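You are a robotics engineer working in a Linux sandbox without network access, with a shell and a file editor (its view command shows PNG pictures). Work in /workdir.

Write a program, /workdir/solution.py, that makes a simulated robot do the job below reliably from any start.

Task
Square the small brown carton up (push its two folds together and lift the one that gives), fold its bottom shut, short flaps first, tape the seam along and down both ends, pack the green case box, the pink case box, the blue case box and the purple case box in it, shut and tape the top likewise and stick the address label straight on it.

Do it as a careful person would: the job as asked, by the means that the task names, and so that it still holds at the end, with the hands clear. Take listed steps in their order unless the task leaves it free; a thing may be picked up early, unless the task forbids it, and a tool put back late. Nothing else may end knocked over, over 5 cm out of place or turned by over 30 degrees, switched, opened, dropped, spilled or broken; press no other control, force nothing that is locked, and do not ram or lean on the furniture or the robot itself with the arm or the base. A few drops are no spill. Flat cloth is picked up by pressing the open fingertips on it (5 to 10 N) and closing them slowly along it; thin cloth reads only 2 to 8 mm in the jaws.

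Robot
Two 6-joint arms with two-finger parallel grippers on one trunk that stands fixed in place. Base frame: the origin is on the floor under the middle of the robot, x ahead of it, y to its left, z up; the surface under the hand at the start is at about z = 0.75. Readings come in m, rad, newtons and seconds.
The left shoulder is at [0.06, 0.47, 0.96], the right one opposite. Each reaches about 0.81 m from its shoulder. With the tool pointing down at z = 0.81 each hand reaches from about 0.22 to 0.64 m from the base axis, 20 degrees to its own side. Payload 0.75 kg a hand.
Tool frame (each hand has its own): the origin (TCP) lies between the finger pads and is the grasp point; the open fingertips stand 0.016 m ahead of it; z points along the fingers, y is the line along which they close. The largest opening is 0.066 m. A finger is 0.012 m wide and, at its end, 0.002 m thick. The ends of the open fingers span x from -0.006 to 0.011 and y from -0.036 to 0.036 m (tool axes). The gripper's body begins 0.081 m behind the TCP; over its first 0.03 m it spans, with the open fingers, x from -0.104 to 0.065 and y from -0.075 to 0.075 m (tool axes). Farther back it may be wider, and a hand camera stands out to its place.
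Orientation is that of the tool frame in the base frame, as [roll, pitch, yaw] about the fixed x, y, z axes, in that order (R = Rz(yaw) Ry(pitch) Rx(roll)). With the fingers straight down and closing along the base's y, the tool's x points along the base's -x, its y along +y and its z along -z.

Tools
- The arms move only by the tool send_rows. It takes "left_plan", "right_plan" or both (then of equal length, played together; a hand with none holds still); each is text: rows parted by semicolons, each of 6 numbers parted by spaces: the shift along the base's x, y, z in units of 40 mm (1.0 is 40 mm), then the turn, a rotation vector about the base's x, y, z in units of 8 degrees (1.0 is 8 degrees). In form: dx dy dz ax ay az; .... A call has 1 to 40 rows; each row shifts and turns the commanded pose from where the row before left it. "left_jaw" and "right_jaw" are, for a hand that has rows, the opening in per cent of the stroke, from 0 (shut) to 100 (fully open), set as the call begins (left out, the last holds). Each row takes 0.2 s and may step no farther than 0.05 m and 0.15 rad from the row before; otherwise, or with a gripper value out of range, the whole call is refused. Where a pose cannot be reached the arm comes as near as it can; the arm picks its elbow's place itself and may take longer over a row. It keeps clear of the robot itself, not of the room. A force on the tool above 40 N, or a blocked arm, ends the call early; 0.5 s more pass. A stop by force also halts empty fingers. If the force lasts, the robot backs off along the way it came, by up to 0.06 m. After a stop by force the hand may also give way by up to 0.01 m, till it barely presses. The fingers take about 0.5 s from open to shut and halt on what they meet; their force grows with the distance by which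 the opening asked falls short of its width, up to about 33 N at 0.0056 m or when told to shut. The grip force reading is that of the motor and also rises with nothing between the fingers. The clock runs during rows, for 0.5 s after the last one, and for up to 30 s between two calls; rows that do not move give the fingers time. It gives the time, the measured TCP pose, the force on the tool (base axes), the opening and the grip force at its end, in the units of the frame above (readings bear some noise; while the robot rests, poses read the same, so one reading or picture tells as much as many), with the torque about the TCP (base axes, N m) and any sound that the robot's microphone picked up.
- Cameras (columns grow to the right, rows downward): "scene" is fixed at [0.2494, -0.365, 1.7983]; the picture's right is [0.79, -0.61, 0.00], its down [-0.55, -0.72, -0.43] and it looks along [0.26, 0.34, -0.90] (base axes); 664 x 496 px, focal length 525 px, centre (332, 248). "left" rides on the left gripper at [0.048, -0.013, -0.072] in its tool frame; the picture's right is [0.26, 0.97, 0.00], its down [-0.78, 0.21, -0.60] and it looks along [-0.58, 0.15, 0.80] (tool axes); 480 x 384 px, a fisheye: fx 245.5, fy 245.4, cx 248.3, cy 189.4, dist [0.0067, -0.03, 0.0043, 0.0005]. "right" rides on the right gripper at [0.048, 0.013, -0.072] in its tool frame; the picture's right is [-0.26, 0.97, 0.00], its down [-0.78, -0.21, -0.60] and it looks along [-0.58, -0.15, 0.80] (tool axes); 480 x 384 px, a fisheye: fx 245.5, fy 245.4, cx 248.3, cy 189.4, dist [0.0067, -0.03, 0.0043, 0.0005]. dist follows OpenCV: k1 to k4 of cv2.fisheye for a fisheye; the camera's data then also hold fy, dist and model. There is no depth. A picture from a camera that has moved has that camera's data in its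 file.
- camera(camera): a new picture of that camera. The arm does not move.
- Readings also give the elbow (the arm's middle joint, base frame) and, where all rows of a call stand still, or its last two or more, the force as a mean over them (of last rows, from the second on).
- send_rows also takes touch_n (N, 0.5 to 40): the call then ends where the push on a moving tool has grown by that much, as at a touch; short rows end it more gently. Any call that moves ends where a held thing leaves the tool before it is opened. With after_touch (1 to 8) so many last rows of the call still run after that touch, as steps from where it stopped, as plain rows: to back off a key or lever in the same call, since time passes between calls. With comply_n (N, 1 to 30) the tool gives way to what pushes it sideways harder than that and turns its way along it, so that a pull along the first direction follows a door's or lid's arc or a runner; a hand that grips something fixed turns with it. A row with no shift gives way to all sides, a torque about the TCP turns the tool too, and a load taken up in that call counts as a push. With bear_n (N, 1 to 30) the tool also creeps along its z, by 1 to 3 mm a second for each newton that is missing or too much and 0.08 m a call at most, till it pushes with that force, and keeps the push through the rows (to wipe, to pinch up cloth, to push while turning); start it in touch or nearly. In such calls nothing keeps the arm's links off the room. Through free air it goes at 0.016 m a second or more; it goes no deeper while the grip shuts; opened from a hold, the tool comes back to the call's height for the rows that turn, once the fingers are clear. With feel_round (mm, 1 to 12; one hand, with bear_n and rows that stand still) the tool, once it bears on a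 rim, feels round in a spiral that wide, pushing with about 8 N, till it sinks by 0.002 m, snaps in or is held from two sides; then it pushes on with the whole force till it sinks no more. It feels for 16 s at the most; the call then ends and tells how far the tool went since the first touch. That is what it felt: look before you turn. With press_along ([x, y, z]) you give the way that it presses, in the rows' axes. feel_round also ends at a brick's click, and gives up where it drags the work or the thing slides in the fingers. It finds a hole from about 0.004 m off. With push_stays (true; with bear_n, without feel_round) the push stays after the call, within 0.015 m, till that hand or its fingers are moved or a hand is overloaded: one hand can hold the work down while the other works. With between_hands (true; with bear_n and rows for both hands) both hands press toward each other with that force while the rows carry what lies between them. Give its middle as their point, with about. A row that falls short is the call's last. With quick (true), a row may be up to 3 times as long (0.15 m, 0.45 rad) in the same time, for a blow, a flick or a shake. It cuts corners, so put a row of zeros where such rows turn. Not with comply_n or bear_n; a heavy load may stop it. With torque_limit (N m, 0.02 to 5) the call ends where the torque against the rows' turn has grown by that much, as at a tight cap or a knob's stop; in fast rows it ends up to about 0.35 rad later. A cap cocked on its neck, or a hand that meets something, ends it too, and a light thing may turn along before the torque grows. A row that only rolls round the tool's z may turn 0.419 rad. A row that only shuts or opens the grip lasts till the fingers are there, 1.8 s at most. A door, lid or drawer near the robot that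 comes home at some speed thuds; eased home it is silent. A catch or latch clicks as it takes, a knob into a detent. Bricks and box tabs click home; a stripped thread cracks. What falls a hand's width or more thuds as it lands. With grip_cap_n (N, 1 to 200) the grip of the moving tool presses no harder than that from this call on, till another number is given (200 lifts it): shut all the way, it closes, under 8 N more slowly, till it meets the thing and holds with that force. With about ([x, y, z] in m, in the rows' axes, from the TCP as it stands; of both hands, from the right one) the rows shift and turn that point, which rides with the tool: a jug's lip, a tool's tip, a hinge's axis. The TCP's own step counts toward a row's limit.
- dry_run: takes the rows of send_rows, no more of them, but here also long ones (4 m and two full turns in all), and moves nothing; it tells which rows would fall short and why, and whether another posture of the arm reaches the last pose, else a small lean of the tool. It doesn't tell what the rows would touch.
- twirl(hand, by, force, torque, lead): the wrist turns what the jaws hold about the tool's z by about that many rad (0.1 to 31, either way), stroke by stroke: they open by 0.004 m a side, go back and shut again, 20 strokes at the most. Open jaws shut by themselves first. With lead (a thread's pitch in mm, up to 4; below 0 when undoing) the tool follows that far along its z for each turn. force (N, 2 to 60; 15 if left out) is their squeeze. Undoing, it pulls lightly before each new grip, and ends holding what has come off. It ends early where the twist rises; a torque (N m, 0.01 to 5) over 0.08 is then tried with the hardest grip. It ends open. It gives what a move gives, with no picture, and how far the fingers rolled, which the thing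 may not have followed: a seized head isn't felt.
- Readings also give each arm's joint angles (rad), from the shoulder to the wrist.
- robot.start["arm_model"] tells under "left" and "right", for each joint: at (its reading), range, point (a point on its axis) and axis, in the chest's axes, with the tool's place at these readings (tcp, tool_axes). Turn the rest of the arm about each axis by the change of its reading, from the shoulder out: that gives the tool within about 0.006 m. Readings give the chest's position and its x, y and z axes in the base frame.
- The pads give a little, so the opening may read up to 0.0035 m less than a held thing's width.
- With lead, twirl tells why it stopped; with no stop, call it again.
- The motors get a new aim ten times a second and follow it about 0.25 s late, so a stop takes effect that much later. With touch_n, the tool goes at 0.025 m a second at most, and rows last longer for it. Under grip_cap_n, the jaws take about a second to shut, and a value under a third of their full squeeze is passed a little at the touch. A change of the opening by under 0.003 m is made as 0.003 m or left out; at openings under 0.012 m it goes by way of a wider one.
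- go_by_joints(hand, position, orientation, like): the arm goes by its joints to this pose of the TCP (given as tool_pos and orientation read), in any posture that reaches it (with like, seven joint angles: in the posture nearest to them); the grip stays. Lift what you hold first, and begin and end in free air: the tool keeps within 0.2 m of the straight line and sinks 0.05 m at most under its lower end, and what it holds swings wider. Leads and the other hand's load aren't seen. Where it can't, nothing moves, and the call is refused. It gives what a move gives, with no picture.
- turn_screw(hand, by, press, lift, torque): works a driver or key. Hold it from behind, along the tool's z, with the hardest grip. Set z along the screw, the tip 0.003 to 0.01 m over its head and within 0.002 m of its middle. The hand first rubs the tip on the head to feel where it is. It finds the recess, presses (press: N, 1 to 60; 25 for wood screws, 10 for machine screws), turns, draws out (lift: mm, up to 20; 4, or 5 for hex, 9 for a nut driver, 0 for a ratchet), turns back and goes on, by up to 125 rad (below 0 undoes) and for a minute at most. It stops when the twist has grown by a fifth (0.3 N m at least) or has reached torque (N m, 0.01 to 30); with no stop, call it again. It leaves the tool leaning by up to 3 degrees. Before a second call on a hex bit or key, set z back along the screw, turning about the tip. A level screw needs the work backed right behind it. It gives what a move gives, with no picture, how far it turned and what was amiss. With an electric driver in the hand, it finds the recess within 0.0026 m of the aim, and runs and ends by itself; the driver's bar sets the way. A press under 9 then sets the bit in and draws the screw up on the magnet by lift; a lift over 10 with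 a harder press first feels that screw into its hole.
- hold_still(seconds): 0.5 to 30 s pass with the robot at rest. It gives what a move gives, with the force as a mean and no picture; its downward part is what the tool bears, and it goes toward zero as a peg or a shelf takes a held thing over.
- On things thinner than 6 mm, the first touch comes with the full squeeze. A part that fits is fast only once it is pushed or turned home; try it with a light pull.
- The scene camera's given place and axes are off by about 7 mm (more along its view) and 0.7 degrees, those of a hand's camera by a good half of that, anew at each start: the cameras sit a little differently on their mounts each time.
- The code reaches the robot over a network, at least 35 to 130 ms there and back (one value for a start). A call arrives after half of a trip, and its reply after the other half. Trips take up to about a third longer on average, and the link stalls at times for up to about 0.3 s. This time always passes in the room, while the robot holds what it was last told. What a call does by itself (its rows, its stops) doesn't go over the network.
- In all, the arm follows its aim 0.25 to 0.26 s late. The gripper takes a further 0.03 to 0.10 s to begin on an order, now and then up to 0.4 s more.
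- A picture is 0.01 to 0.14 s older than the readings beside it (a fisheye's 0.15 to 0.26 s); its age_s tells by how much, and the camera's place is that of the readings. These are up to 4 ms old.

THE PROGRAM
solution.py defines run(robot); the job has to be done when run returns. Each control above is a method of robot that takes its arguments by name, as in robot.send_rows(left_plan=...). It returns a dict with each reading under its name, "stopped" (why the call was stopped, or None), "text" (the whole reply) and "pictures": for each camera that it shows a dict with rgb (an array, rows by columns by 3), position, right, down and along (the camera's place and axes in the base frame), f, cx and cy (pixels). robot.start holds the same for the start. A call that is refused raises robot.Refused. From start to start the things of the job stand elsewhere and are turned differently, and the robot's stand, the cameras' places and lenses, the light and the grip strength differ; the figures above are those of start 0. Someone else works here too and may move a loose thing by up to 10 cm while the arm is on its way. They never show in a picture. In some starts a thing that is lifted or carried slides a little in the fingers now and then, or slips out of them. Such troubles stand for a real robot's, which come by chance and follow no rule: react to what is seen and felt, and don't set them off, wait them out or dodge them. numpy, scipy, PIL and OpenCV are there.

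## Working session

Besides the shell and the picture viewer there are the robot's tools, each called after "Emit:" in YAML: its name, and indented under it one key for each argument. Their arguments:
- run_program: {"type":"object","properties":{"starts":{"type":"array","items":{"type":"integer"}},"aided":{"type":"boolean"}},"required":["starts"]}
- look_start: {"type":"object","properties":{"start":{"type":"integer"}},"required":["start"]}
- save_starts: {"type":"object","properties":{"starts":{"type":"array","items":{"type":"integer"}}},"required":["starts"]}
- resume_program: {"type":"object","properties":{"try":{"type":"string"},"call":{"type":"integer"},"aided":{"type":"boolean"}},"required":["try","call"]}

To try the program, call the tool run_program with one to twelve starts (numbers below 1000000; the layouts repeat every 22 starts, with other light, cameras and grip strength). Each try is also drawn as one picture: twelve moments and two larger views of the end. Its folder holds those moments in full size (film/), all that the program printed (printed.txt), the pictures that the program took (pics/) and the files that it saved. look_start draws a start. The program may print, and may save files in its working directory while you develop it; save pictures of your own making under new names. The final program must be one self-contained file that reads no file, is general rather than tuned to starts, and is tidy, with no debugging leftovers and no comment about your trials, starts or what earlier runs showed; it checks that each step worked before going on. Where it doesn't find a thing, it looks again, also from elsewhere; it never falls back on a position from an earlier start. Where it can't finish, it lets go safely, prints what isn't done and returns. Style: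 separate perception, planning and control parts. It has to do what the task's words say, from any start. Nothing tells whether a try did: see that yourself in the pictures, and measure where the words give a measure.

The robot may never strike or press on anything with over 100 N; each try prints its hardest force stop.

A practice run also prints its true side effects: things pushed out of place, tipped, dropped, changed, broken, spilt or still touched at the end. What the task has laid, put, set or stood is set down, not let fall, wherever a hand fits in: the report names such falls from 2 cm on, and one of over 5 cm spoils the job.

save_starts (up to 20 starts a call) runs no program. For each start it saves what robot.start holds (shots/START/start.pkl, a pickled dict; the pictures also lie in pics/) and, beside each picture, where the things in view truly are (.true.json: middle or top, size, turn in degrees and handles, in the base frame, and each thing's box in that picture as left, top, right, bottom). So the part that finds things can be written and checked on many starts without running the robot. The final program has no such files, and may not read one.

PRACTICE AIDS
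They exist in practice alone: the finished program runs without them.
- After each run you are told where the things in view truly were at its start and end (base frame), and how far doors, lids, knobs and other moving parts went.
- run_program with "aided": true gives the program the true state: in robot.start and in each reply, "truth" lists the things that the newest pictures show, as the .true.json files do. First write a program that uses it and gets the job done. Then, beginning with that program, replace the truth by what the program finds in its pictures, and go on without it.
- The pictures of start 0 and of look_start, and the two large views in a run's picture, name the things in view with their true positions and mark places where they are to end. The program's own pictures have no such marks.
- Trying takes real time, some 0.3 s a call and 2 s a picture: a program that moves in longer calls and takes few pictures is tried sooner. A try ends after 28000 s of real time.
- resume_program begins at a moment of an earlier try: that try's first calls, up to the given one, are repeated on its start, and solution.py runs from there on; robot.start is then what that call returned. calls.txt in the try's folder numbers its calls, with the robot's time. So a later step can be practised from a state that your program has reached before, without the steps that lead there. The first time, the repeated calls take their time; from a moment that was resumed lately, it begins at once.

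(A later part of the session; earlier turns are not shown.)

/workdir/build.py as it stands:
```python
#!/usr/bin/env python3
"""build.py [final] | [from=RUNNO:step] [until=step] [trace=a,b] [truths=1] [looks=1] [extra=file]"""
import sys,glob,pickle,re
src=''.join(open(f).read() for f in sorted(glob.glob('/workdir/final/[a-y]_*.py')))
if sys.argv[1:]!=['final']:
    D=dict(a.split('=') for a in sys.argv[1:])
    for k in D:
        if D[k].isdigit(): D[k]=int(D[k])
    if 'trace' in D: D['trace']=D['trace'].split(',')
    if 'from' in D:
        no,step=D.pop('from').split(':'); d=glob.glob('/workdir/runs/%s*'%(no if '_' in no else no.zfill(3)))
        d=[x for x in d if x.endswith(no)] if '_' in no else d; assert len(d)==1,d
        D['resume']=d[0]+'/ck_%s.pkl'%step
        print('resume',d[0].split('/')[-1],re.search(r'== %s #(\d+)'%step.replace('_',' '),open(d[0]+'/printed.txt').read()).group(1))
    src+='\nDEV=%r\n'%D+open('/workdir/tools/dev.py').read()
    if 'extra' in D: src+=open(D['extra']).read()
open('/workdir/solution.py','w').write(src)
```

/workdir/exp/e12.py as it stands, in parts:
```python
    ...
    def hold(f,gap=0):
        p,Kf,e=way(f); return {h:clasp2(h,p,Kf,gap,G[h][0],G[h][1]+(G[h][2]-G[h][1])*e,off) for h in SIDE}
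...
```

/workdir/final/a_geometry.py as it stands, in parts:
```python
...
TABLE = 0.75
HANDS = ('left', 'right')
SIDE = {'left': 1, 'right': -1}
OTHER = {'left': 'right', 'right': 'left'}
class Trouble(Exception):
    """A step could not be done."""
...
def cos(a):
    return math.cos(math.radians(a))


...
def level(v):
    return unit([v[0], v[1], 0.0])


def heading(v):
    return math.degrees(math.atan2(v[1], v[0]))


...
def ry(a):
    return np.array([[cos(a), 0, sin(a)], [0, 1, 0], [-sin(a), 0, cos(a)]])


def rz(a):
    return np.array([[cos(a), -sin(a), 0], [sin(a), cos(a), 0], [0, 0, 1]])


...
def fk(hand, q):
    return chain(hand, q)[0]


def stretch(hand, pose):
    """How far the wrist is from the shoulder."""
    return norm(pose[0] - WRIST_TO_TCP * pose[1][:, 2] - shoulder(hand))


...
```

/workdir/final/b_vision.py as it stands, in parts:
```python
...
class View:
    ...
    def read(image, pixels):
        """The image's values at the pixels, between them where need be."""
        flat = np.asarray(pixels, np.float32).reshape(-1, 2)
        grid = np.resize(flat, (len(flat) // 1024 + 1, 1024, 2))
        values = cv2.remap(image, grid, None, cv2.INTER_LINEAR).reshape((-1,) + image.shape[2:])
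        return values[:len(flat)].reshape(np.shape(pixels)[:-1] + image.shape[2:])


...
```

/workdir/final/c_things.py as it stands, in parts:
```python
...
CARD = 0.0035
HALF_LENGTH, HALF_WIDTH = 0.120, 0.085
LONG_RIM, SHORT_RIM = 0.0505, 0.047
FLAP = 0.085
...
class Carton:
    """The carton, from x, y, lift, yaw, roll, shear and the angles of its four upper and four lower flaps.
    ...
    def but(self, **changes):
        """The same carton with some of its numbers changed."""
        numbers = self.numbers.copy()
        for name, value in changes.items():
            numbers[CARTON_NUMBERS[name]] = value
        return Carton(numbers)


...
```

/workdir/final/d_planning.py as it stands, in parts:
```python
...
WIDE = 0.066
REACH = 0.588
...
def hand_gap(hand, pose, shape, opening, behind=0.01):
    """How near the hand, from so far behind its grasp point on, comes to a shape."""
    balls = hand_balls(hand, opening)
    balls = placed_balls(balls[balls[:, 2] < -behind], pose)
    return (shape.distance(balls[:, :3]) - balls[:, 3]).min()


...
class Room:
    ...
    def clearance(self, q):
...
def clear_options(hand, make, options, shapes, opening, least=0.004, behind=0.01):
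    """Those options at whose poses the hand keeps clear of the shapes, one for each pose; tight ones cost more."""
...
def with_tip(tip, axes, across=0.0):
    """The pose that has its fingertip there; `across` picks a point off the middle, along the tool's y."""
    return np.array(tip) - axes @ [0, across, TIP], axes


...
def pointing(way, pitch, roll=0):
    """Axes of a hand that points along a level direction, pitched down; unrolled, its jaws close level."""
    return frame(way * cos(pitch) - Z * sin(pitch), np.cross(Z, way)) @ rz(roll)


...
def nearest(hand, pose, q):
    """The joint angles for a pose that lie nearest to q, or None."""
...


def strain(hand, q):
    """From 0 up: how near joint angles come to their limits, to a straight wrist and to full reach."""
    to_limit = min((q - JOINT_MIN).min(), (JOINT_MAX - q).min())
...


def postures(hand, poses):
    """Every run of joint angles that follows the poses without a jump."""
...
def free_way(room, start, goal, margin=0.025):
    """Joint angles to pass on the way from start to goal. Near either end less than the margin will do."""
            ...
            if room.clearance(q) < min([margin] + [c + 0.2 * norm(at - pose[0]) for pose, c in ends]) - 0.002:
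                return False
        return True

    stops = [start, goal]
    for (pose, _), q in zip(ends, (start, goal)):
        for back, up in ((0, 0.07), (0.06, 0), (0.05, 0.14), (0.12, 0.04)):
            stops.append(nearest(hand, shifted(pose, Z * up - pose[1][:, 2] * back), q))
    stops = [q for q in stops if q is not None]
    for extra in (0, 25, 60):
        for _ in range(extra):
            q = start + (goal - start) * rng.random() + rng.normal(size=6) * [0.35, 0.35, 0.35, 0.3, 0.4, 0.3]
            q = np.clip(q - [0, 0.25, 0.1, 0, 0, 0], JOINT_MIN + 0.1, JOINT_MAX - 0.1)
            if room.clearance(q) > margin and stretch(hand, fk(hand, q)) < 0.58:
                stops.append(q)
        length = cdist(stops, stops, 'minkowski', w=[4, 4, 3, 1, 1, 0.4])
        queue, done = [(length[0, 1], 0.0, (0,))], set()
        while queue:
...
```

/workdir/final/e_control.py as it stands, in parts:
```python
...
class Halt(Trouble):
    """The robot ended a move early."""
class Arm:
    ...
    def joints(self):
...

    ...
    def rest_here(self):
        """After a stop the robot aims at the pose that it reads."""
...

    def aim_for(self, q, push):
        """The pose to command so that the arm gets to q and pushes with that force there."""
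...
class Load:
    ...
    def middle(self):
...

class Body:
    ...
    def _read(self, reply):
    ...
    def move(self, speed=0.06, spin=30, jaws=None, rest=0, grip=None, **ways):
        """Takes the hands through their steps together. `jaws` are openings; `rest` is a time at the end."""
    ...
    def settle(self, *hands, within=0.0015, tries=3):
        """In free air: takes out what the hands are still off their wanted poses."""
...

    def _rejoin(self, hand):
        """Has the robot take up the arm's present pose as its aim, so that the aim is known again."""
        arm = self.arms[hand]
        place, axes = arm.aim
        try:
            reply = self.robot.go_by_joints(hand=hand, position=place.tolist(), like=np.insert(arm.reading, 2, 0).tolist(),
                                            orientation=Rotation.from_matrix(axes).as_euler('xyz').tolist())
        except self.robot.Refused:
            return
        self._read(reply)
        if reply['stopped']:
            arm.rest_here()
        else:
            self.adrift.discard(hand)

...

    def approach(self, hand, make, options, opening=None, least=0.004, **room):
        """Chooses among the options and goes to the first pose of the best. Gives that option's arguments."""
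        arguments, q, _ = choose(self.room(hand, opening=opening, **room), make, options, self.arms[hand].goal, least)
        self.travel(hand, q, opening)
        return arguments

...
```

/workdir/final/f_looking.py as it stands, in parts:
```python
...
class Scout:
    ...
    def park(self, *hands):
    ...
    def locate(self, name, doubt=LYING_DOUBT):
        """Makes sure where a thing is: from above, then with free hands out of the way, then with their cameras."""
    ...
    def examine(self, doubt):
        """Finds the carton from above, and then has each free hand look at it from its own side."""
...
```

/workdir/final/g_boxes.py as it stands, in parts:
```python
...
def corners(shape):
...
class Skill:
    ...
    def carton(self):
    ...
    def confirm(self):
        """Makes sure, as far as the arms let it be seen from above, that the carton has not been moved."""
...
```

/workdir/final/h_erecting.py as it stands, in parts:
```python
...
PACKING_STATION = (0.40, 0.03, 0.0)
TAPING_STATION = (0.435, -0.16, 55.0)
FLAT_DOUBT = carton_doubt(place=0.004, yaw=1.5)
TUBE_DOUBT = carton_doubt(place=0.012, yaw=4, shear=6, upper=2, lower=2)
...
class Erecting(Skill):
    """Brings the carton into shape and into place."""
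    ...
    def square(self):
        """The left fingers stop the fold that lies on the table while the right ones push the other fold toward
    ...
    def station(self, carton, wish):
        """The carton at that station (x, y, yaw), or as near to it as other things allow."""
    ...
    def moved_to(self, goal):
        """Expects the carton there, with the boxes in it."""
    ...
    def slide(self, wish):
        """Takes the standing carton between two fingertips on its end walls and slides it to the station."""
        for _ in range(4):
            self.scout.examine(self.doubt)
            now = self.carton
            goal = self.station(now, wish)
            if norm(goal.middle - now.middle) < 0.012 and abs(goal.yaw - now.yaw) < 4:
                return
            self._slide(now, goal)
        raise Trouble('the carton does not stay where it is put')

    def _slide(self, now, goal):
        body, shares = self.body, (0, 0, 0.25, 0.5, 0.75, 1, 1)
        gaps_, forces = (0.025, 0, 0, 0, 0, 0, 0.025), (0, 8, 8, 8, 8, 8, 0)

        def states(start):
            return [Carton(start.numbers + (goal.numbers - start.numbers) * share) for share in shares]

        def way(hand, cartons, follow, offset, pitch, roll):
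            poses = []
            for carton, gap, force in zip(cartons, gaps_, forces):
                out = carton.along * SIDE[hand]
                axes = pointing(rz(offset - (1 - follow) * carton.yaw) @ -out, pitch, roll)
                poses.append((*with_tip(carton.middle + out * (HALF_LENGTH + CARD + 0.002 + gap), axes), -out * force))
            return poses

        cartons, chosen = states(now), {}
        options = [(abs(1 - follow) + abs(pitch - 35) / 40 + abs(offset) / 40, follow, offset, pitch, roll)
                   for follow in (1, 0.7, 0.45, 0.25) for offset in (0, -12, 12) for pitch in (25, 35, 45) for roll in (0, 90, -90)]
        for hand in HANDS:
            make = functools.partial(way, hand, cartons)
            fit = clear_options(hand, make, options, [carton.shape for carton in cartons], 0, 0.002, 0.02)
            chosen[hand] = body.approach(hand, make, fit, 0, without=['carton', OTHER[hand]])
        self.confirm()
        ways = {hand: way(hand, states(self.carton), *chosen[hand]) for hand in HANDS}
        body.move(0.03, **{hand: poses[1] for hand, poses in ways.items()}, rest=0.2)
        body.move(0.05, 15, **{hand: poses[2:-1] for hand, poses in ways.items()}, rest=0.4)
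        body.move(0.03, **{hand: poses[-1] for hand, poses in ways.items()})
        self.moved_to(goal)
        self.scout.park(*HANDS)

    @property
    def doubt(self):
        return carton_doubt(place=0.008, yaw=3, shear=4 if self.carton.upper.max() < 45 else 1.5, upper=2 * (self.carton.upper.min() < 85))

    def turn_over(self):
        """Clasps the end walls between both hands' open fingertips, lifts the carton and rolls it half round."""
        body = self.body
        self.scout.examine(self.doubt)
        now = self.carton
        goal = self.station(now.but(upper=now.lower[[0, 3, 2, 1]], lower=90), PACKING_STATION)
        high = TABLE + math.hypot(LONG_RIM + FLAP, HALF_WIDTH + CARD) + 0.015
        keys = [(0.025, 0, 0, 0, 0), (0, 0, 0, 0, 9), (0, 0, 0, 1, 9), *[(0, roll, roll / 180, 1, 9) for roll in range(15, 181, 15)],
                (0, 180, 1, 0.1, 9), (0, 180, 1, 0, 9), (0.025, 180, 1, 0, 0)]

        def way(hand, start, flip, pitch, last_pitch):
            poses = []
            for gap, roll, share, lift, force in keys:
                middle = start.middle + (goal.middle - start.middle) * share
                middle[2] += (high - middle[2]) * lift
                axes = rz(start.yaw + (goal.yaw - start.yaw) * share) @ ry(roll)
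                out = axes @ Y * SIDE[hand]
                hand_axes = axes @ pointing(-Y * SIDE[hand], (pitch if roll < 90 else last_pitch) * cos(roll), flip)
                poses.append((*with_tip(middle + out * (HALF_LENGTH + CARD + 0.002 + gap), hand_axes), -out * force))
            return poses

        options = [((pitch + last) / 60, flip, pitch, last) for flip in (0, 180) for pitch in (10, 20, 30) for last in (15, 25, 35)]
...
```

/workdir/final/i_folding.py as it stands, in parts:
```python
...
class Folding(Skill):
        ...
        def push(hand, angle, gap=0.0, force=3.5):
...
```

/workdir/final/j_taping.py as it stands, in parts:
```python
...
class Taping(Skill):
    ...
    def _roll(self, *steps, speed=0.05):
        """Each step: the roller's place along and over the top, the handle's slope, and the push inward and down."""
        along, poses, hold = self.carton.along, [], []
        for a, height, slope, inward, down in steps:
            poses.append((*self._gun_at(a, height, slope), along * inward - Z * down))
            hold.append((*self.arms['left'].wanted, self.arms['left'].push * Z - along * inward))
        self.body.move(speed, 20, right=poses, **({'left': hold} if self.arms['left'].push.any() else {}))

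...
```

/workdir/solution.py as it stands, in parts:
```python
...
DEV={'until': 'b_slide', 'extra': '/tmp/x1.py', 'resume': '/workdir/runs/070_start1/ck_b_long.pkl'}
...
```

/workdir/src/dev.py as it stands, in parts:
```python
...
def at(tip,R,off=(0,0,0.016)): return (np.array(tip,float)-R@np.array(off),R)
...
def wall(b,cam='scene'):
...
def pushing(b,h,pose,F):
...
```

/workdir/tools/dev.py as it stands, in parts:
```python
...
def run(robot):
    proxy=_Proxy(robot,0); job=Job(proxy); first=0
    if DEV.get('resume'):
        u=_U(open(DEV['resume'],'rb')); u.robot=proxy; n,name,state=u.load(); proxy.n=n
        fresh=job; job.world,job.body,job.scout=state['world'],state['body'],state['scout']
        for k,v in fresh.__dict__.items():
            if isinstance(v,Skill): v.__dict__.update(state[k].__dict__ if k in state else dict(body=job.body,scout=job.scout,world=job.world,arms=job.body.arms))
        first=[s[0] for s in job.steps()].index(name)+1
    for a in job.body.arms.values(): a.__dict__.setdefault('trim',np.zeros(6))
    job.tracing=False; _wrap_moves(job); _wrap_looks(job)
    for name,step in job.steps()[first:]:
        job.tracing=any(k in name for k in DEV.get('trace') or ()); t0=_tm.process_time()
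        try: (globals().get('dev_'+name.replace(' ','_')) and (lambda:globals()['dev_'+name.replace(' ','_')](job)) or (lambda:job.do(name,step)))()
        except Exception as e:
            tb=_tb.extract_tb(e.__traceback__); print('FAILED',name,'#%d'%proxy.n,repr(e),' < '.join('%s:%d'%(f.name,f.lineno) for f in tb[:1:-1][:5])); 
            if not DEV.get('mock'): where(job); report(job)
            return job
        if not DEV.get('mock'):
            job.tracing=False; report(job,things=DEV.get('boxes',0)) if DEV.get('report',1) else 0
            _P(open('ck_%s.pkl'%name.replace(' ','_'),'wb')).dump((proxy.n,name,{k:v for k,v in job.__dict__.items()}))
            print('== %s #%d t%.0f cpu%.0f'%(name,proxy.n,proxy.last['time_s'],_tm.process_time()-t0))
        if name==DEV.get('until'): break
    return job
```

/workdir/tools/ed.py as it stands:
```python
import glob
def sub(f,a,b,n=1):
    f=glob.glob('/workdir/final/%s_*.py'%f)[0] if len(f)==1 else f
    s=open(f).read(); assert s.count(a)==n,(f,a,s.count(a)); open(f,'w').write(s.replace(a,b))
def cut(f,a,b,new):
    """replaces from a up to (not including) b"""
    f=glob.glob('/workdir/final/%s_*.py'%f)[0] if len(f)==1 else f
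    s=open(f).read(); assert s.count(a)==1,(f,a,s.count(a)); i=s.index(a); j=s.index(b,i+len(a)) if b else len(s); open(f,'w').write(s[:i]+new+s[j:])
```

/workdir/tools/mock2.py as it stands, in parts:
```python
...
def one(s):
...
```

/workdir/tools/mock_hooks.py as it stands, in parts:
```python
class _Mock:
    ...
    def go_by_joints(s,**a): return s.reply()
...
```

```bash
cd /workdir
PYTHONPATH=tools python3 - <<'E'
from ed import *
cut('h',"    def _slide(self, now, goal):","    @property\n    def doubt",'''    def _carry(self, goal, stages, holds, options, opening):
        """Both hands take the carton through the stages: each a share of the way to the goal, a lift, a gap between
        fingers and card, and a squeeze. `holds(hand, carton, gap, *option)` gives a hand's pose and way of pushing."""
        body, chosen = self.body, {}

        def states(start):
            turned = np.r_[np.ones(5), np.zeros(9)] * (goal.numbers - start.numbers)
            return [Carton(start.numbers + turned * share).but(lift=lift) for share, lift, _, _ in stages]

        def way(hand, cartons, *option):
            held = [holds(hand, carton, gap, *option) for carton, (_, _, gap, _) in zip(cartons, stages)]
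            return [(*pose, push * force) for (pose, push), (*_, force) in zip(held, stages)]

        cartons = states(self.carton)
        for hand in HANDS:
            make = functools.partial(way, hand, cartons)
            fit = clear_options(hand, make, options(hand), [carton.shape for carton in cartons], opening, 0.002, 0.02)
            chosen[hand] = body.approach(hand, make, fit, opening, without=['carton', OTHER[hand]])
        self.confirm()
        body.settle(*HANDS)
        ways = {hand: way(hand, states(self.carton), *chosen[hand]) for hand in HANDS}
        body.move(0.03, **{hand: poses[1] for hand, poses in ways.items()}, rest=0.4)
        body.move(0.04, 18, **{hand: poses[2:-2] for hand, poses in ways.items()})
        body.move(0.02, **{hand: poses[-2:] for hand, poses in ways.items()})
        self.scout.park(*HANDS, first=lambda: self.moved_to(goal))

    @staticmethod
    def _clasp(hand, carton, gap, roll, pitch):
        """Both open fingertips on an end wall. They grip card only if they stand nearly square on it."""
        out = carton.along * SIDE[hand]
        axes = rz(carton.yaw) @ ry(carton.roll) @ pointing(-Y * SIDE[hand], pitch * cos(carton.roll), roll)
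        return with_tip(carton.middle + out * (HALF_LENGTH + CARD + gap), axes), -out

    @staticmethod
    def _corner(hand, carton, gap, bearing, follow, pitch, roll):
        """The half-open jaws astride an upright corner: the left far one or the right near one."""
        normals = SIDE[hand] * np.array([carton.along, -carton.near])
        corner = carton.middle + np.array([HALF_LENGTH + CARD, HALF_WIDTH + CARD]) @ normals
        axes = pointing(rz(bearing + follow * carton.yaw) @ Y * -SIDE[hand], pitch, roll)
        for normal in normals:
            outer = np.sign(axes[:, 1] @ normal) * CORNER_JAWS / 2
            corner = corner + normal * (gap - min(axes @ [x, outer, 0] @ normal for x in (-0.006, 0.011)))
        return with_tip(corner, axes), level(carton.middle - corner)

    def _slide(self, goal):
        """Walls that nothing keeps square would give to a push on their corners, so they are clasped at the ends."""
        now = self.carton
        stages = [(0, 0, 0.018, 0), *[(share, 0, 0, 7) for share in (0, 0.25, 0.5, 0.75, 1, 1)], (1, 0, 0.018, 0)]
        if max(now.upper.max(), now.lower.max()) < 45:
            return self._carry(goal, stages, self._clasp, lambda hand: [(0, 90, pitch) for pitch in (4, 8)], WIDE)

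        def options(hand):
            for option in itertools.product(range(-40, 1, 10), (1, 0.7, 0.4), (25, 35, 45, 55), (0, -20, 20, -40, 40)):
                across = [self._corner(hand, carton, 0, *option)[0][1][:, 1] @ carton.out[:2].T for carton in (now, goal)]
                skew = max(abs(heading(v * [1, -1] * np.sign(v[0])) - 45) for v in across)
                if skew < 24:
                    yield (skew / 20 + abs(option[3]) / 80, *option)

        self._carry(goal, stages, self._corner, options, CORNER_JAWS)

''')
sub('h',"            self._slide(now, goal)\n","            self._slide(goal)\n")
sub('h',"        self.scout.park(*HANDS, first=lambda: self.moved_to(goal))\n","        self.moved_to(goal if goal.roll == 0 else goal.but(roll=0, upper=goal.lower[[0, 3, 2, 1]], lower=90))\n        self.scout.park(*HANDS)\n")
sub('h',"FLAT_DOUBT =","CORNER_JAWS = 0.032\nFLAT_DOUBT =")
cut('h',"    def turn_over(self):",None,'''    def turn_over(self):
        """Clasps the end walls between both hands' open fingertips, lifts the carton and rolls it half round."""
        self.scout.examine(self.doubt)
        goal = self.station(self.carton, PACKING_STATION).but(roll=180)
        rolls = np.arange(0, 181, 15)
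        high = math.hypot(LONG_RIM + FLAP, HALF_WIDTH + CARD) + 0.015
        lifts = [high + TABLE - self.carton.but(roll=roll).middle[2] for roll in rolls]
        stages = [(0, 0, 0.02, 0), (0, 0, 0, 9), *[(roll / 180, lift, 0, 9) for roll, lift in zip(rolls, lifts)],
                  (1, 0.008, 0, 9), (1, -0.002, 0, 9), (1, -0.002, 0.02, 0)]
        options = [(abs(pitch) / 10, roll, pitch) for roll in range(-180, 180, 30) for pitch in (0, 6)]
        self._carry(goal, stages, self._clasp, lambda hand: options, WIDE)
        self.scout.locate('carton', self.doubt)

''')
sub('h','"""Takes the standing carton between two fingertips on its end walls and slides it to the station."""','"""Takes the standing carton between both hands and slides it to the station."""')
# travel across the straight wrist
cut('e',"    def _rejoin(self, hand):","    def approach(",'''    def _by_joints(self, hand, q):
        """Has the robot itself take the arm to q by its joints, after which its aim is known. Tells whether it did."""
        arm = self.arms[hand]
        place, axes = arm.aim_for(q, np.zeros(3))
        try:
            reply = self.robot.go_by_joints(hand=hand, position=place.tolist(), like=np.insert(q, 2, 0).tolist(),
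                                            orientation=Rotation.from_matrix(axes).as_euler('xyz').tolist())
        except self.robot.Refused:
            return False
        self._read(reply)
        if reply['stopped']:
            arm.rest_here()
            raise Halt(reply['stopped'])
        arm.goal, arm.aim, arm.push = q, (place, axes), np.zeros(3)
        self.adrift.discard(hand)
        return True

    def travel(self, hand, goal, opening=None, speed=0.16, spin=36):
        """Takes a hand through free air to those joint angles. Rows cannot lead the wrist through its straight
        position, so that part of the way is gone by the joints."""
        arm, jaws = self.arms[hand], None if opening is None else {hand: opening}
        for _ in range(3):
            room = self.room(hand, opening=max(arm.gap, opening or 0))
            way, arm.trim = [arm.goal, *free_way(room, arm.goal, goal)], np.zeros(6)
            if hand in self.adrift and room.clearance(arm.joints) > 0.03:
                self._by_joints(hand, arm.goal)
            steps = []
            for a, b in zip(way, way[1:]):
                if a[4] * b[4] < 0:
                    before, after = (a + (b - a) * np.clip((a[4] - side * np.sign(a[4])) / (a[4] - b[4]), 0, 1) for side in (0.3, -0.3))
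                    self.move(speed, spin, jaws, **{hand: steps + [before]})
                    self._by_joints(hand, after)
                    steps = []
                steps.append(b)
            self.move(speed, spin, jaws, **{hand: steps})
            off = arm.joints - goal
            if abs(goal[4]) < 0.3:
                off[[3, 5]] = off[3] + off[5]
            if np.abs(off).max() < 0.25:
                return
            arm.goal = arm.anchor = arm.joints
        raise Trouble(f'the {hand} arm did not get where it was sent')

''')
sub('j',"            hold.append((*self.arms['left'].wanted, self.arms['left'].push * Z - along * inward))\n","")
sub('j',"along, poses, hold = self.carton.along, [], []","along, poses = self.carton.along, []")
sub('j',"self.body.move(speed, 20, right=poses, **({'left': hold} if self.arms['left'].push.any() else {}))","self.body.move(speed, 20, right=poses)")
E
cat tools/mock_hooks.py; python3 tools/mock2.py 1,4
```

```text
class _Mock:
    class Refused(Exception): pass
    def __init__(s,start):
        s.start=start; s.q={h:np.delete(np.array(start[h+'_joint angles']),2) for h in HANDS}; s.cmd={h:fk(h,s.q[h]) for h in HANDS}; s.gap=dict.fromkeys(HANDS,WIDE); s.held=dict.fromkeys(HANDS,0); s.t=0; s.job=None; s.worst={}
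    def reply(s):
        r={'stopped':None,'time_s':s.t}
        for h in HANDS: r.update({h+'_joint angles':np.insert(s.q[h],2,0),h+'_finger_gap':s.gap[h],h+'_contact_force':[0,0,0]})
        return r
    def note(s,key,c,lim):
        if c<lim:
            import sys; f=sys._getframe(); names=[]
            while f: names.append(f); f=f.f_back
            f=[f for f in names if isinstance(f.f_locals.get('self'),(Skill,Scout))][0]
            k='%s:%d %s'%(f.f_code.co_name,f.f_lineno,key); s.worst[k]=min(s.worst.get(k,9),c)
    def send_rows(s,**a):
        rows={h:np.array([[float(x) for x in r.split()] for r in a[h+'_plan'].split(';')]) for h in HANDS if h+'_plan' in a}
        assert len({len(r) for r in rows.values()})==1; b=s.job.body; w=s.job.world
        for h in rows:
            assert np.linalg.norm(rows[h][:,:3],axis=1).max()*.04<=.05 and np.linalg.norm(rows[h][:,3:],axis=1).max()*math.radians(8)<=.15
            if h+'_jaw' in a:
                g=a[h+'_jaw']/100*WIDE; p,R=fk(h,s.q[h])
                if g>=s.held[h]: s.held[h]=0
                if g<s.gap[h] and not s.held[h]:
                    for n,wd in [(c,.054) for c in COLOURS]+[('gun',.0216)]:
                        if n in w and g<wd<s.gap[h] and w.shape(n).distance(p[None])[0]<.021: s.held[h]=wd
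                s.gap[h]=max(g,s.held[h])
        for k in range(len(rows[h])):
            for h in rows:
                r=rows[h][k]; s.cmd[h]=(s.cmd[h][0]+r[:3]*.04,turn(r[3:]*math.radians(8))@s.cmd[h][1]); q=nearest(h,s.cmd[h],s.q[h])
                assert q is not None and np.abs(q-s.q[h]).max()<1,'jump %s %s'%(s.q[h],q)
                s.q[h]=q
            s.t+=.2
            if k%2==0:
                for h in rows:
                    balls=arm_balls(h,s.q[h],b.arms[h].balls(s.gap[h])); o=OTHER[h]
                    s.note(h[0]+' arms',gaps(balls,arm_balls(o,s.q[o],b.arms[o].balls(s.gap[o]))).min(),.004)
                    s.note(h[0]+' furniture',(FURNITURE.distance(balls[:,:3])-balls[:,3]).min(),.004)
                    s.note(h[0]+' reach',.6-stretch(h,s.cmd[h]),.015); s.note(h[0]+' q5',abs(s.q[h][4])/1e3,.00012)
                    for n in w.things:
                        if n!='carton' and not (n in COLOURS+('gun',) and w.shape(n).distance(s.cmd[h][0][None])[0]<.03): s.note(h[0]+' '+n,(w.shape(n).distance(balls[:,:3])-balls[:,3]).min(),.002)
        s.t+=.5; return s.reply()
    def go_by_joints(s,**a): return s.reply()
    def hold_still(s,seconds): s.t+=seconds; return s.reply()
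def mock(start,N):
    SAG[:]=0; PLAY[:]=0; PLAY_UNDER_LOAD[:]=0; STIFFNESS[:]=1e9; m=_Mock(start)
    if 'gun' not in N: c=Carton(N['carton']); N['gun']=np.array([.62,corners(c.shape)[:,1].min()-.165,GUN_HEIGHT,5,0,0])
    def look(self,camera,sought=None):
        for n in self.lying:
            if n not in self.world: self.world.expect(n,N[n],np.ones(len(N[n])))
        return dict.fromkeys(self.world.things,True)
    Scout.look=look; World.unsure=lambda s,h:0
    init=Job.__init__
    def init2(self,robot): init(self,robot); m.job=self
    Job.__init__=init2
    if 'mock_more' in globals(): mock_more(m)
    job=run(m)
    print('t%.0f n%d'%(m.t,job.body.robot.n),'; '.join('%s %.1f'%(k,v*1e3) for k,v in m.worst.items()))
def mock_more(m):
    Skill.check_load=lambda self,hand:None
    Skill.confirm=lambda self:None
 1 (6s) FAILED b slide #169 NoRoom('the left hand has no room for the next move') choose:922 < approach:1204 < _carry:1747 < _slide:1789 < slide:1727
t411 n169 long_flaps:1918 r reach -2.4; long_flaps:1920 r reach 2.6
 4 (5s) FAILED b slide #163 NoRoom('the left hand has no room for the next move') choose:922 < approach:1204 < _carry:1747 < _slide:1789 < slide:1727
t397 n163 long_flaps:1918 r reach -2.4; long_flaps:1920 r reach 2.6
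```

```bash
cd /workdir; PYTHONPATH=tools python3 - <<'E'
from ed import *
sub('tools/mock_hooks.py',"    def go_by_joints(s,**a): return s.reply()","""    def go_by_joints(s,hand,position,orientation,like):
        s.cmd[hand]=(np.array(position),Rotation.from_euler('xyz',orientation).as_matrix()); s.q[hand]=nearest(hand,s.cmd[hand],np.delete(like,2)); s.t+=1.5; return s.reply()""")
E
cat > /tmp/t.py <<'E'
exec(open('/workdir/tools/F.py').read())
for x0 in (0.40,0.415):
 for y0 in (-0.10,-0.07):
  A=Carton([x0,y0,0,0,0,0,88,53,88,53,0,0,0,0]); B=A.but(place=(.435,-.16),yaw=55); C=[Carton(A.numbers+(B.numbers-A.numbers)*s) for s in np.linspace(0,1,5)]
  for hand in HANDS:
    res=[]
    for o in itertools.product(range(-50, 41, 10), (1, 0.7, 0.4,0.1), (5,15,25, 35, 45), (0, -20, 20, -40, 40,-60,60)):
        P=[Erecting._corner(hand,c,0.01,*o)[0] for c in C]
        across=[p[1][:,1]@c.out[:2].T for p,c in zip(P,C)]
        skew=max(abs(heading(v*[1,-1]*np.sign(v[0])*(1 if hand else 1))-45) for v in across)
        if skew>28: continue
        st=max(stretch(hand,p) for p in P)
        if st>0.60: continue
        g=min(hand_gap(hand,p,c.shape,0.032,0.02) for p,c in zip(P,C))
        R=[max(strain(hand,q) for q in r) for r in postures(hand,P)]
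        res.append((round(max(st,0.56)*100+skew/15+(min(R) if R else 5),2),o,round(st,3),round(skew),round(g*1e3),round(min(R),1) if R else None))
    res.sort(); print(x0,y0,hand,len(res),res[:3])
E
python3 /tmp/t.py
```

```text
0.4 -0.1 left 169 [(56.03, (40, 1, 15, -20), 0.516, 0, 8, 0), (np.float64(56.05), (40, 1, 5, -40), 0.512, 1, 15, np.float64(0.0)), (56.06, (20, 1, 15, -60), 0.444, 1, 29, 0)]
0.4 -0.1 right 68 [(np.float64(56.91), (-10, 1, 45, -60), 0.54, 4, 14, np.float64(0.6)), (np.float64(56.99), (0, 0.7, 45, -60), 0.529, 11, 11, np.float64(0.3)), (np.float64(57.05), (10, 0.7, 35, -60), 0.56, 10, 16, np.float64(0.4))]
0.4 -0.07 left 169 [(56.03, (40, 1, 15, -20), 0.516, 0, 8, 0), (np.float64(56.05), (40, 1, 5, -40), 0.512, 1, 15, np.float64(0.0)), (56.06, (20, 1, 15, -60), 0.437, 1, 29, 0)]
0.4 -0.07 right 68 [(np.float64(56.91), (-10, 1, 45, -60), 0.54, 4, 14, np.float64(0.6)), (np.float64(56.99), (0, 0.7, 45, -60), 0.529, 11, 11, np.float64(0.3)), (np.float64(57.05), (10, 0.7, 35, -60), 0.56, 10, 16, np.float64(0.4))]
0.415 -0.1 left 168 [(56.03, (40, 1, 15, -20), 0.516, 0, 8, 0), (np.float64(56.05), (40, 1, 5, -40), 0.512, 1, 15, np.float64(0.0)), (56.06, (20, 1, 15, -60), 0.457, 1, 29, 0)]
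0.415 -0.1 right 68 [(np.float64(56.91), (-10, 1, 45, -60), 0.54, 4, 14, np.float64(0.6)), (np.float64(56.99), (0, 0.7, 45, -60), 0.529, 11, 11, np.float64(0.3)), (np.float64(57.05), (10, 0.7, 35, -60), 0.56, 10, 16, np.float64(0.4))]
0.415 -0.07 left 169 [(56.03, (40, 1, 15, -20), 0.516, 0, 8, 0), (np.float64(56.05), (40, 1, 5, -40), 0.512, 1, 15, np.float64(0.0)), (56.06, (20, 1, 15, -60), 0.441, 1, 29, 0)]
0.415 -0.07 right 68 [(np.float64(56.91), (-10, 1, 45, -60), 0.54, 4, 14, np.float64(0.6)), (np.float64(56.99), (0, 0.7, 45, -60), 0.529, 11, 11, np.float64(0.3)), (np.float64(57.05), (10, 0.7, 35, -60), 0.56, 10, 16, np.float64(0.4))]
```

```bash
cd /workdir; sed -i 's/v\*\[1,-1\]\*np.sign/v*np.sign/; s/range(-50, 41, 10)/range(-60, 31, 10)/; s/(5,15,25, 35, 45)/(15,25, 35, 45,55)/; s/for y0 in (-0.10,-0.07)/for y0 in (-0.10,)/' /tmp/t.py; python3 /tmp/t.py | sed 's/np.float64//g'
```

```text
0.4 -0.1 left 187 [(56.01, (10, 1, 55, 60), 0.532, 0, 6, 0), (56.59, (0, 0.7, 25, 60), 0.5, 9, 31, 0), (56.68, (20, 0.7, 55, 60), 0.516, 10, 6, 0)]
0.4 -0.1 right 336 [(56.03, (-10, 1, 55, 40), 0.528, 0, 12, 0), ((56.05), (-50, 1, 15, -20), 0.448, 0, 41, (0.0)), (56.05, (-20, 1, 35, 40), 0.528, 1, 26, 0)]
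0.415 -0.1 left 146 [(56.02, (10, 1, 55, 60), 0.544, 0, 6, 0.0), (56.09, (-10, 1, 25, 60), 0.547, 1, 31, 0.0), (56.59, (0, 0.7, 25, 60), 0.513, 9, 31, 0)]
0.415 -0.1 right 336 [((56.03), (-50, 1, 15, -20), 0.448, 0, 41, (0.0)), (56.03, (-10, 1, 55, 40), 0.528, 0, 12, 0), ((56.05), (-30, 1, 45, 20), 0.497, 1, 25, (0.0))]
```

```bash
cd /workdir; PYTHONPATH=tools python3 - <<'E'
from ed import *
sub('h',"range(-40, 1, 10), (1, 0.7, 0.4), (25, 35, 45, 55), (0, -20, 20, -40, 40))","range(-50, 11, 10), (1, 0.7), (25, 35, 45), (0, 20, 40, 60))")
sub('h',"heading(v * [1, -1] * np.sign(v[0]))","heading(v * np.sign(v[0]))")
sub('h',"CORNER_JAWS = 0.032","CORNER_JAWS = 0.040")
E
python3 tools/mock2.py 1,4
```

```text
 1 (17s) FAILED t middle #315 NoRoom('the left hand has no room for the next move') choose:922 < approach:1204 < _carry:1747 < _slide:1789 < slide:1727
t793 n315 long_flaps:1918 r reach -2.4; long_flaps:1920 r reach 2.6; _roll:2036 r reach 10.0; put_gun:2061 r reach 12.4; pack:1549 l reach 7.5; pack:1557 l green -2.5; pack:1558 l green -7.2; pack:1562 l green -1.5; pick:1422 l reach 12.2; pack:1553 l reach 6.8; pack:1558 l blue -0.4; pack:1562 l blue 1.5; pack:1563 l reach 11.2; look_from:1256 l reach 12.1
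 4 (21s) t1177 n457 long_flaps:1918 r reach -2.4; long_flaps:1920 r reach 2.6; _roll:2036 r reach 10.0; put_gun:2061 r reach 10.5; pack:1549 l reach 7.5; pack:1557 l green -2.5; pack:1558 l green -7.2; pack:1562 l green -1.5; pick:1422 l reach 12.0; pack:1553 l reach 6.8; pack:1558 l blue -0.4; pack:1562 l blue 1.5; pack:1563 l reach 11.2; look_from:1256 l reach 12.1; _roll:2036 r furniture -15.3
```

```bash
cd /workdir; PYTHONPATH=tools python3 - <<'E'
from ed import *
sub('h',"if max(now.upper.max(), now.lower.max()) < 45:\n            return","if max(now.upper.max(), now.lower.max()) < 45 or max(abs(now.yaw), abs(goal.yaw)) < 20:\n            return")
sub('h',"[(0, 90, pitch) for pitch in (4, 8)]","[(0, roll, 6) for roll in (0, 90, -90)]")
sub('h','"""Walls that nothing keeps square would give to a push on their corners, so they are clasped at the ends."""','"""A carton that is turned far is beyond a clasp and is taken by its corners, if flaps keep it square."""')
sub('d',"    stops = [q for q in stops if q is not None]\n","    stops = stops[:2] + [q for q in stops[2:] if q is not None and stretch(hand, fk(hand, q)) < REACH]\n")
E
python3 tools/mock2.py 1 b_tape; ./build.py from=070:b_long until=b_tape trace=b\ tape
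```

```text
 1 (13s) FAILED t middle #315 NoRoom('the left hand has no room for the next move') choose:922 < approach:1204 < _carry:1747 < _slide:1780 < slide:1727
t792 n315 long_flaps:1918 r reach -2.4; long_flaps:1920 r reach 2.6; _roll:2036 r reach 10.0; put_gun:2061 r reach 12.4; pack:1557 l green -2.5; pack:1558 l green -7.2; pack:1562 l green -1.5; pack:1549 l reach 7.5; pack:1553 l reach 6.8; pack:1558 l blue -0.4; pack:1562 l blue 1.5; pack:1563 l reach 11.2; look_from:1256 l reach 12.1
resume 070_start1 289
```

```bash
cd /workdir; PYTHONPATH=tools python3 - <<'E'
from ed import *
sub('tools/dev.py',"if name==DEV.get('until'): break","if name.replace(' ','_')==DEV.get('until'): break")
sub('h',"        return with_tip(carton.middle + out * (HALF_LENGTH + CARD + gap), axes), -out","        to_open_end = 0.022 * (1 if carton.upper.sum() < carton.lower.sum() else -1)\n        return with_tip(carton.at(SIDE[hand] * (HALF_LENGTH + CARD + gap), 0, to_open_end), axes), -out")
sub('h',"[(0, roll, 6) for roll in (0, 90, -90)]","[(0, roll, 7) for roll in (0, 30, -30)]")
E
python3 tools/mock2.py 1 ; ./build.py from=070:b_long until=b_tape trace=b\ tape
```

```text
 1 (18s) FAILED t middle #315 NoRoom('the left hand has no room for the next move') choose:922 < approach:1204 < _carry:1747 < _slide:1781 < slide:1727
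t794 n315 long_flaps:1919 r reach -2.4; long_flaps:1921 r reach 2.6; _roll:2037 r reach 10.0; put_gun:2062 r reach 12.4; pack:1557 l green -2.5; pack:1558 l green -7.2; pack:1562 l green -1.5; pack:1549 l reach 7.5; pack:1553 l reach 6.8; pack:1558 l blue -0.4; pack:1562 l blue 1.5; pack:1563 l reach 11.2; look_from:1256 l reach 12.1
resume 070_start1 289
```

Emit:
resume_program:
  try: "070_start1"
  call: 289
  aided: true

```text
start 1: the program ran to its end; ended at 639 s after 71 calls; force stops 0; side effects: order gun is still touched; picture: runs/073_start1/film.png
truly, at the start (base frame, m): green case box middle [0.346, 0.102, 0.769], turned -41.0 degrees; small brown carton inside top [0.435, -0.085, 0.838], turned -90.0 degrees; pink case box middle [0.376, 0.24, 0.769], turned 170.0 degrees; blue case box middle [0.487, 0.139, 0.769], turned 90.0 degrees; purple case box middle [0.692, -0.273, 0.769], turned -83.0 degrees; address label middle [0.625, 0.16, 0.825], turned -90.0 degrees; small brown carton back bottom flap middle [0.386, -0.255, 0.762], turned to 0.0 degrees (shut 90.0, open 0.0); small brown carton front bottom flap middle [0.386, -0.085, 0.752], turned to 0.0 degrees (shut 90.0, open 0.0); small brown carton back wall middle [0.48, -0.255, 0.762], turned to 178.0 degrees (shut 90.0, open 0.0); small brown carton left bottom flap middle [0.39, -0.05, 0.759], turned to 0.0 degrees (shut 90.0, open 0.0); small brown carton left wall middle [0.48, -0.05, 0.759], turned to 2.0 degrees (shut 90.0, open 0.0); small brown carton back top flap middle [0.574, -0.255, 0.762], turned to 0.0 degrees (shut 90.0, open 0.0); small brown carton front top flap middle [0.574, -0.085, 0.752], turned to 0.0 degrees (shut 90.0, open 0.0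); small brown carton left top flap middle [0.57, -0.05, 0.759], turned to 0.0 degrees (shut 90.0, open 0.0); red tape gun middle [0.499, -0.503, 0.779], turned 5.0 degrees; label feeder middle [0.651, 0.16, 0.787], turned -90.0 degrees
truly, at the end (base frame, m): small brown carton middle [0.402, -0.047, 0.886], turned -68.0 degrees; green case box middle [0.414, 0.566, 0.769], turned 14.0 degrees; small brown carton inside top [0.482, -0.014, 0.931], turned -68.0 degrees; pink case box middle [0.412, 0.434, 0.769], turned 174.0 degrees; blue case box middle [0.534, 0.434, 0.769], turned 176.0 degrees; purple case box middle [0.536, 0.562, 0.769], turned -170.0 degrees; address label middle [0.625, 0.16, 0.825], turned -90.0 degrees; red tape gun middle [0.136, 0.033, 1.084], turned -42.0 degrees; small brown carton front bottom flap middle [0.434, -0.034, 0.963], turned to 53.4 degrees (shut 90.0, open 0.0); small brown carton left bottom flap middle [0.452, 0.059, 0.935], turned to 87.6 degrees (shut 90.0, open 0.0); small brown carton left wall middle [0.436, 0.099, 0.886], turned to 90.0 degrees (shut 90.0, open 0.0); small brown carton front top flap middle [0.402, -0.047, 0.793], turned to -0.1 degrees (shut 90.0, open 0.0); small brown carton left top flap middle [0.436, 0.099, 0.797], turned to -0.1 degrees (shut 90.0, open 0.0); small brown carton back bottom flap middle [0.531, 0.006, 0.963], turned to 53.3 degrees (shut 90.0, open 0.0)
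truly, parts that move: small brown carton back bottom flap turns from 90 (shut) to 0 (open) degrees: 0 at the start, 0 to 90.3 on the way, 53.3 at the end; small brown carton front bottom flap turns from 90 (shut) to 0 (open) degrees: 0 at the start, 0 to 90.5 on the way, 53.4 at the end; small brown carton back wall turns from 90 (shut) to 0 (open) degrees: 178 at the start, 88 to 178 on the way, 90 at the end; small brown carton left bottom flap turns from 90 (shut) to 0 (open) degrees: 0 at the start, 0 to 92.5 on the way, 87.6 at the end; small brown carton left wall turns from 90 (shut) to 0 (open) degrees: 2 at the start, 2 to 92 on the way, 90 at the end; small brown carton back top flap turns from 90 (shut) to 0 (open) degrees: 0 at the start, -4.4 to 1.5 on the way, 1.5 at the end; small brown carton front top flap turns from 90 (shut) to 0 (open) degrees: 0 at the start, -0.1 to 0.6 on the way, -0.1 at the end; small brown carton left top flap turns from 90 (shut) to 0 (open) degrees: 0 at the start, -0.1 to 0 on the way, -0.1 at the end
88 52]
    tru [ 429 -152  886] yaw 56.6 t [-0. -0. -1.] th [87.7] bot 89 52 89 53 top 0 1 ? ?
== b slide #318 t546 cpu4
    est [ 433 -155  886] yaw 56.2 roll 0 sh -2.3 up [88 52 88 52]
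    tru [ 429 -152  886] yaw 56.7 t [-0.  0. -1.] th [87.7] bot 89 52 89 53 top 0 ? ? ?
== b gun #329 t569 cpu1
   #332 _hold_flaps:2009 |L tip 359 -107 998 e(-1 -1 3) F(2 -4 4) g65.9 |R tip 515 -535 906 e(3 0 2) F(4 0 -9) g22.0
   #333 _hold_flaps:2010s |L tip 359 -107 995 e(-1 -1 0) F(1 -3 4) g65.9 |R tip 515 -535 906 e(3 0 3) F(4 -2 -9) g22.0
   #334 _hold_flaps:2011 |L tip 360 -109 946 e(0 -2 2) F(1 -4 22) g65.9 |R tip 515 -535 906 e(3 0 3) F(3 -2 -9) g22.0
   #338 check_load:1367 |L tip 360 -108 945 e(0 -2 2) F(0 -2 25) g65.9 |R tip 578 -227 1143 e(-1 0 2) F(2 0 2) g22.0
   #340 tape:2045 |L tip 359 -108 945 e(-1 -2 2) F(0 -1 24) g65.9 |R tip 579 -228 1063 e(0 0 0) F(14 4 -2) g22.0
   #340 tape:2046s |L tip 359 -108 945 e(-1 -2 2) F(0 -1 24) g65.9 |R tip 579 -228 1063 e(0 0 0) F(14 4 -2) g22.0
  #341 heard rip
   #341 _roll:2037 |L tip 359 -109 946 e(0 -2 2) F(0 0 26) g65.9 |R tip 563 -213 1068 e(-6 8 -5) F(5 -3 -11) g22.7
  #342 heard rip
   #342 _roll:2037 |L tip 356 -111 950 e(-4 -5 7) F(-3 2 28) g65.9 |R tip 459 -153 1108 e(11 -13 -8) F(18 1 4) g24.1
   #343 _lift_left:2030 |L tip 356 -109 977 e(-4 -3 -2) F(-1 3 -6) g65.9 |R tip 445 -139 1104 e(-2 1 -11) F(6 4 -1) g22.0
   #344 tape:2051 |L tip 420 19 982 e(-1 -2 4) F(5 -10 0) g65.9 |R tip 442 -137 1104 e(-5 3 -12) F(4 3 -2) g22.0
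   #348 _hold_side:2024 |L tip 474 -112 965 e(1 1 14) F(4 -4 9) g0.0 |R tip 443 -138 1103 e(-5 2 -12) F(3 2 -2) g22.0
   #351 _hold_side:2025s |L tip 474 -113 956 e(0 -1 5) F(10 -12 0) g0.0 |R tip 442 -138 1103 e(-5 2 -13) F(3 2 -3) g22.0
   #352 _hold_side:2026 |L tip 475 -113 949 e(1 0 6) F(-2 5 31) g0.0 |R tip 442 -138 1103 e(-5 2 -13) F(1 1 -3) g22.0
  #353 heard snap
   #353 _roll:2037 |L tip 475 -113 948 e(1 0 4) F(-2 4 34) g0.0 |R tip 227 4 1038 e(-4 -1 -18) F(2 -11 -6) g22.0
   #354 _roll:2037 |L tip 475 -113 948 e(2 0 5) F(-3 4 34) g0.0 |R tip 207 22 942 e(11 -6 0) F(0 0 -1) g22.0
   #355 _roll:2037 |L tip 475 -113 948 e(2 0 5) F(-2 4 34) g0.0 |R tip 124 75 1084 e(1 -2 1) F(4 -11 -6) g22.0
   #356 _lift_left:2030 |L tip 472 -113 974 e(-2 0 -4) F(-4 1 -3) g0.0 |R tip 124 75 1084 e(0 -1 0) F(2 -7 -5) g22.0
    est [ 433 -155  886] yaw 56.3 roll 0 sh -2.3 up [90 90 90 90]
    tru [482 -13 886] yaw 22.3 t [-0.  0. -1.] th [90.0] bot 88 53 ? 53 top -0 -0 ? ?
== b tape #360 t639 cpu1
```

```bash
cd /workdir; ls runs/073_start1/ runs/073_start1/film runs/073_start1/pics | tr '\n' ' ' | cut -c1-1500; echo; cat exp/e36.py | head -70
```

```text
runs/073_start1/: calls.txt ck_b_gun.pkl ck_b_slide.pkl ck_b_tape.pkl film film.png look290.jpg look290.pkl look293.jpg look293.pkl look296.jpg look296.pkl look311.jpg look311.pkl look314.jpg look314.pkl look317.jpg look317.pkl look320.jpg look320.pkl look321.jpg look321.pkl look335.jpg look335.pkl pics printed.txt solution.py  runs/073_start1/film: 00_495s.png 01_495s.png 02_495s.png 03_511s.png 04_537s.png 05_547s.png 06_569s.png 07_573s.png 08_578s.png 09_609s.png 10_639s.png 11_639s.png  runs/073_start1/pics: 338_scene.json 338_scene.png 339_scene.json 339_scene.png 342_left.json 342_left.png 345_right.json 345_right.png 350_scene.json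 350_scene.png 360_scene.json 360_scene.png 363_left.json 363_left.png 366_right.json 366_right.png 367_scene.json 367_scene.png 369_right.json 369_right.png 370_scene.json 370_scene.png 377_right.json 377_right.png 378_scene.json 378_scene.png 380_scene.json 380_scene.png 384_scene.json 384_scene.png 388_right.json 388_right.png 410_scene.json 410_scene.png 

def run(robot):
    b=Bot(robot); resume(b,'049_start1',12)
    c=np.array([0.4157,-0.1153,0.886]); s=rz(D(53))@Y; n=np.cross(Z,s)
    P=lambda a,nn,z: c+s*a/1e3+n*nn/1e3+Z*(0.053+z/1e3)
    G=gunaxes(s,38); Gt=b.cmd['right'][1].T@G; ot=np.array([.096,.04,.152])
    def gp(a,z,al,d=(0,0)): G=gunaxes(s,al); return holding(P(a-d[1],-5,z)-G[:,1]*d[0]/1e3,G,ot,Gt)
    def go(a,z,al,d=(0,0),**k):
        n0=len(b.log); b.move(tag='_',right=gp(a,z,al,d),v=0.01,**k); h=[l[1].get('heard') for l in b.log[n0:] if l[1].get('heard')]; gap=b.last['right_finger_gap']; e=b.pose('right')[0]-gp(a,z,al,d)[0]; F=np.array(b.last['right_contact_force'])
        g=gun_truth(b,gunaxes(s,al),show=False); T=b.truth
        print('#%d'%n0,(a,z,al,d),'->',g and np.round([(g[0]-P(0,0,0))@e*1e3 for e in (s,n,Z)]).astype(int),g and 'al %.0f nod %.0f'%(math.degrees(math.asin(-g[1][2,0])),math.degrees(math.asin(g[3][1,0]))),'e',np.round([e@u*1e3 for u in (s,n,Z)]).astype(int),'F %.0f %.0f'%(F@s,F[2]),h,T['small brown carton']['centre'])
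        return g
    b.move(tag='press',left=(None,None),n=8,bear_n=18,press_along=[0,0,-1],push_stays=True)
    for x in ((126,14,32,(15,0)),(134,24,28,(5,0)),(146,26,25),(146,16,25),(136,16,25),(124,16,25),(114,16,25),(114,6,25),(114,-6,25),(114,-18,25),(114,-30,25),(114,-42,25),(114,-10,22),(114,15,20),(114,-10,15),(114,-40,10)): go(*x)
    for a in (150,180,205,225): go(a,-30,25)
    b.cmd['left']=b.pose('left'); shift(b,'_',[0,0,70],n=4,left_jaw=100); b.move(tag='_',left=(np.array([0.45,0.15,1.02]),None))
    b.move(tag='_',right=[gp(170,50,30),gp(60,70,35),gp(-60,70,50)])
    travel(b,left=at(P(190,0,-10),frame(-s-Z*0.6,x=Z))); b.cam('left'); box_truth(b)
    b.save()
```

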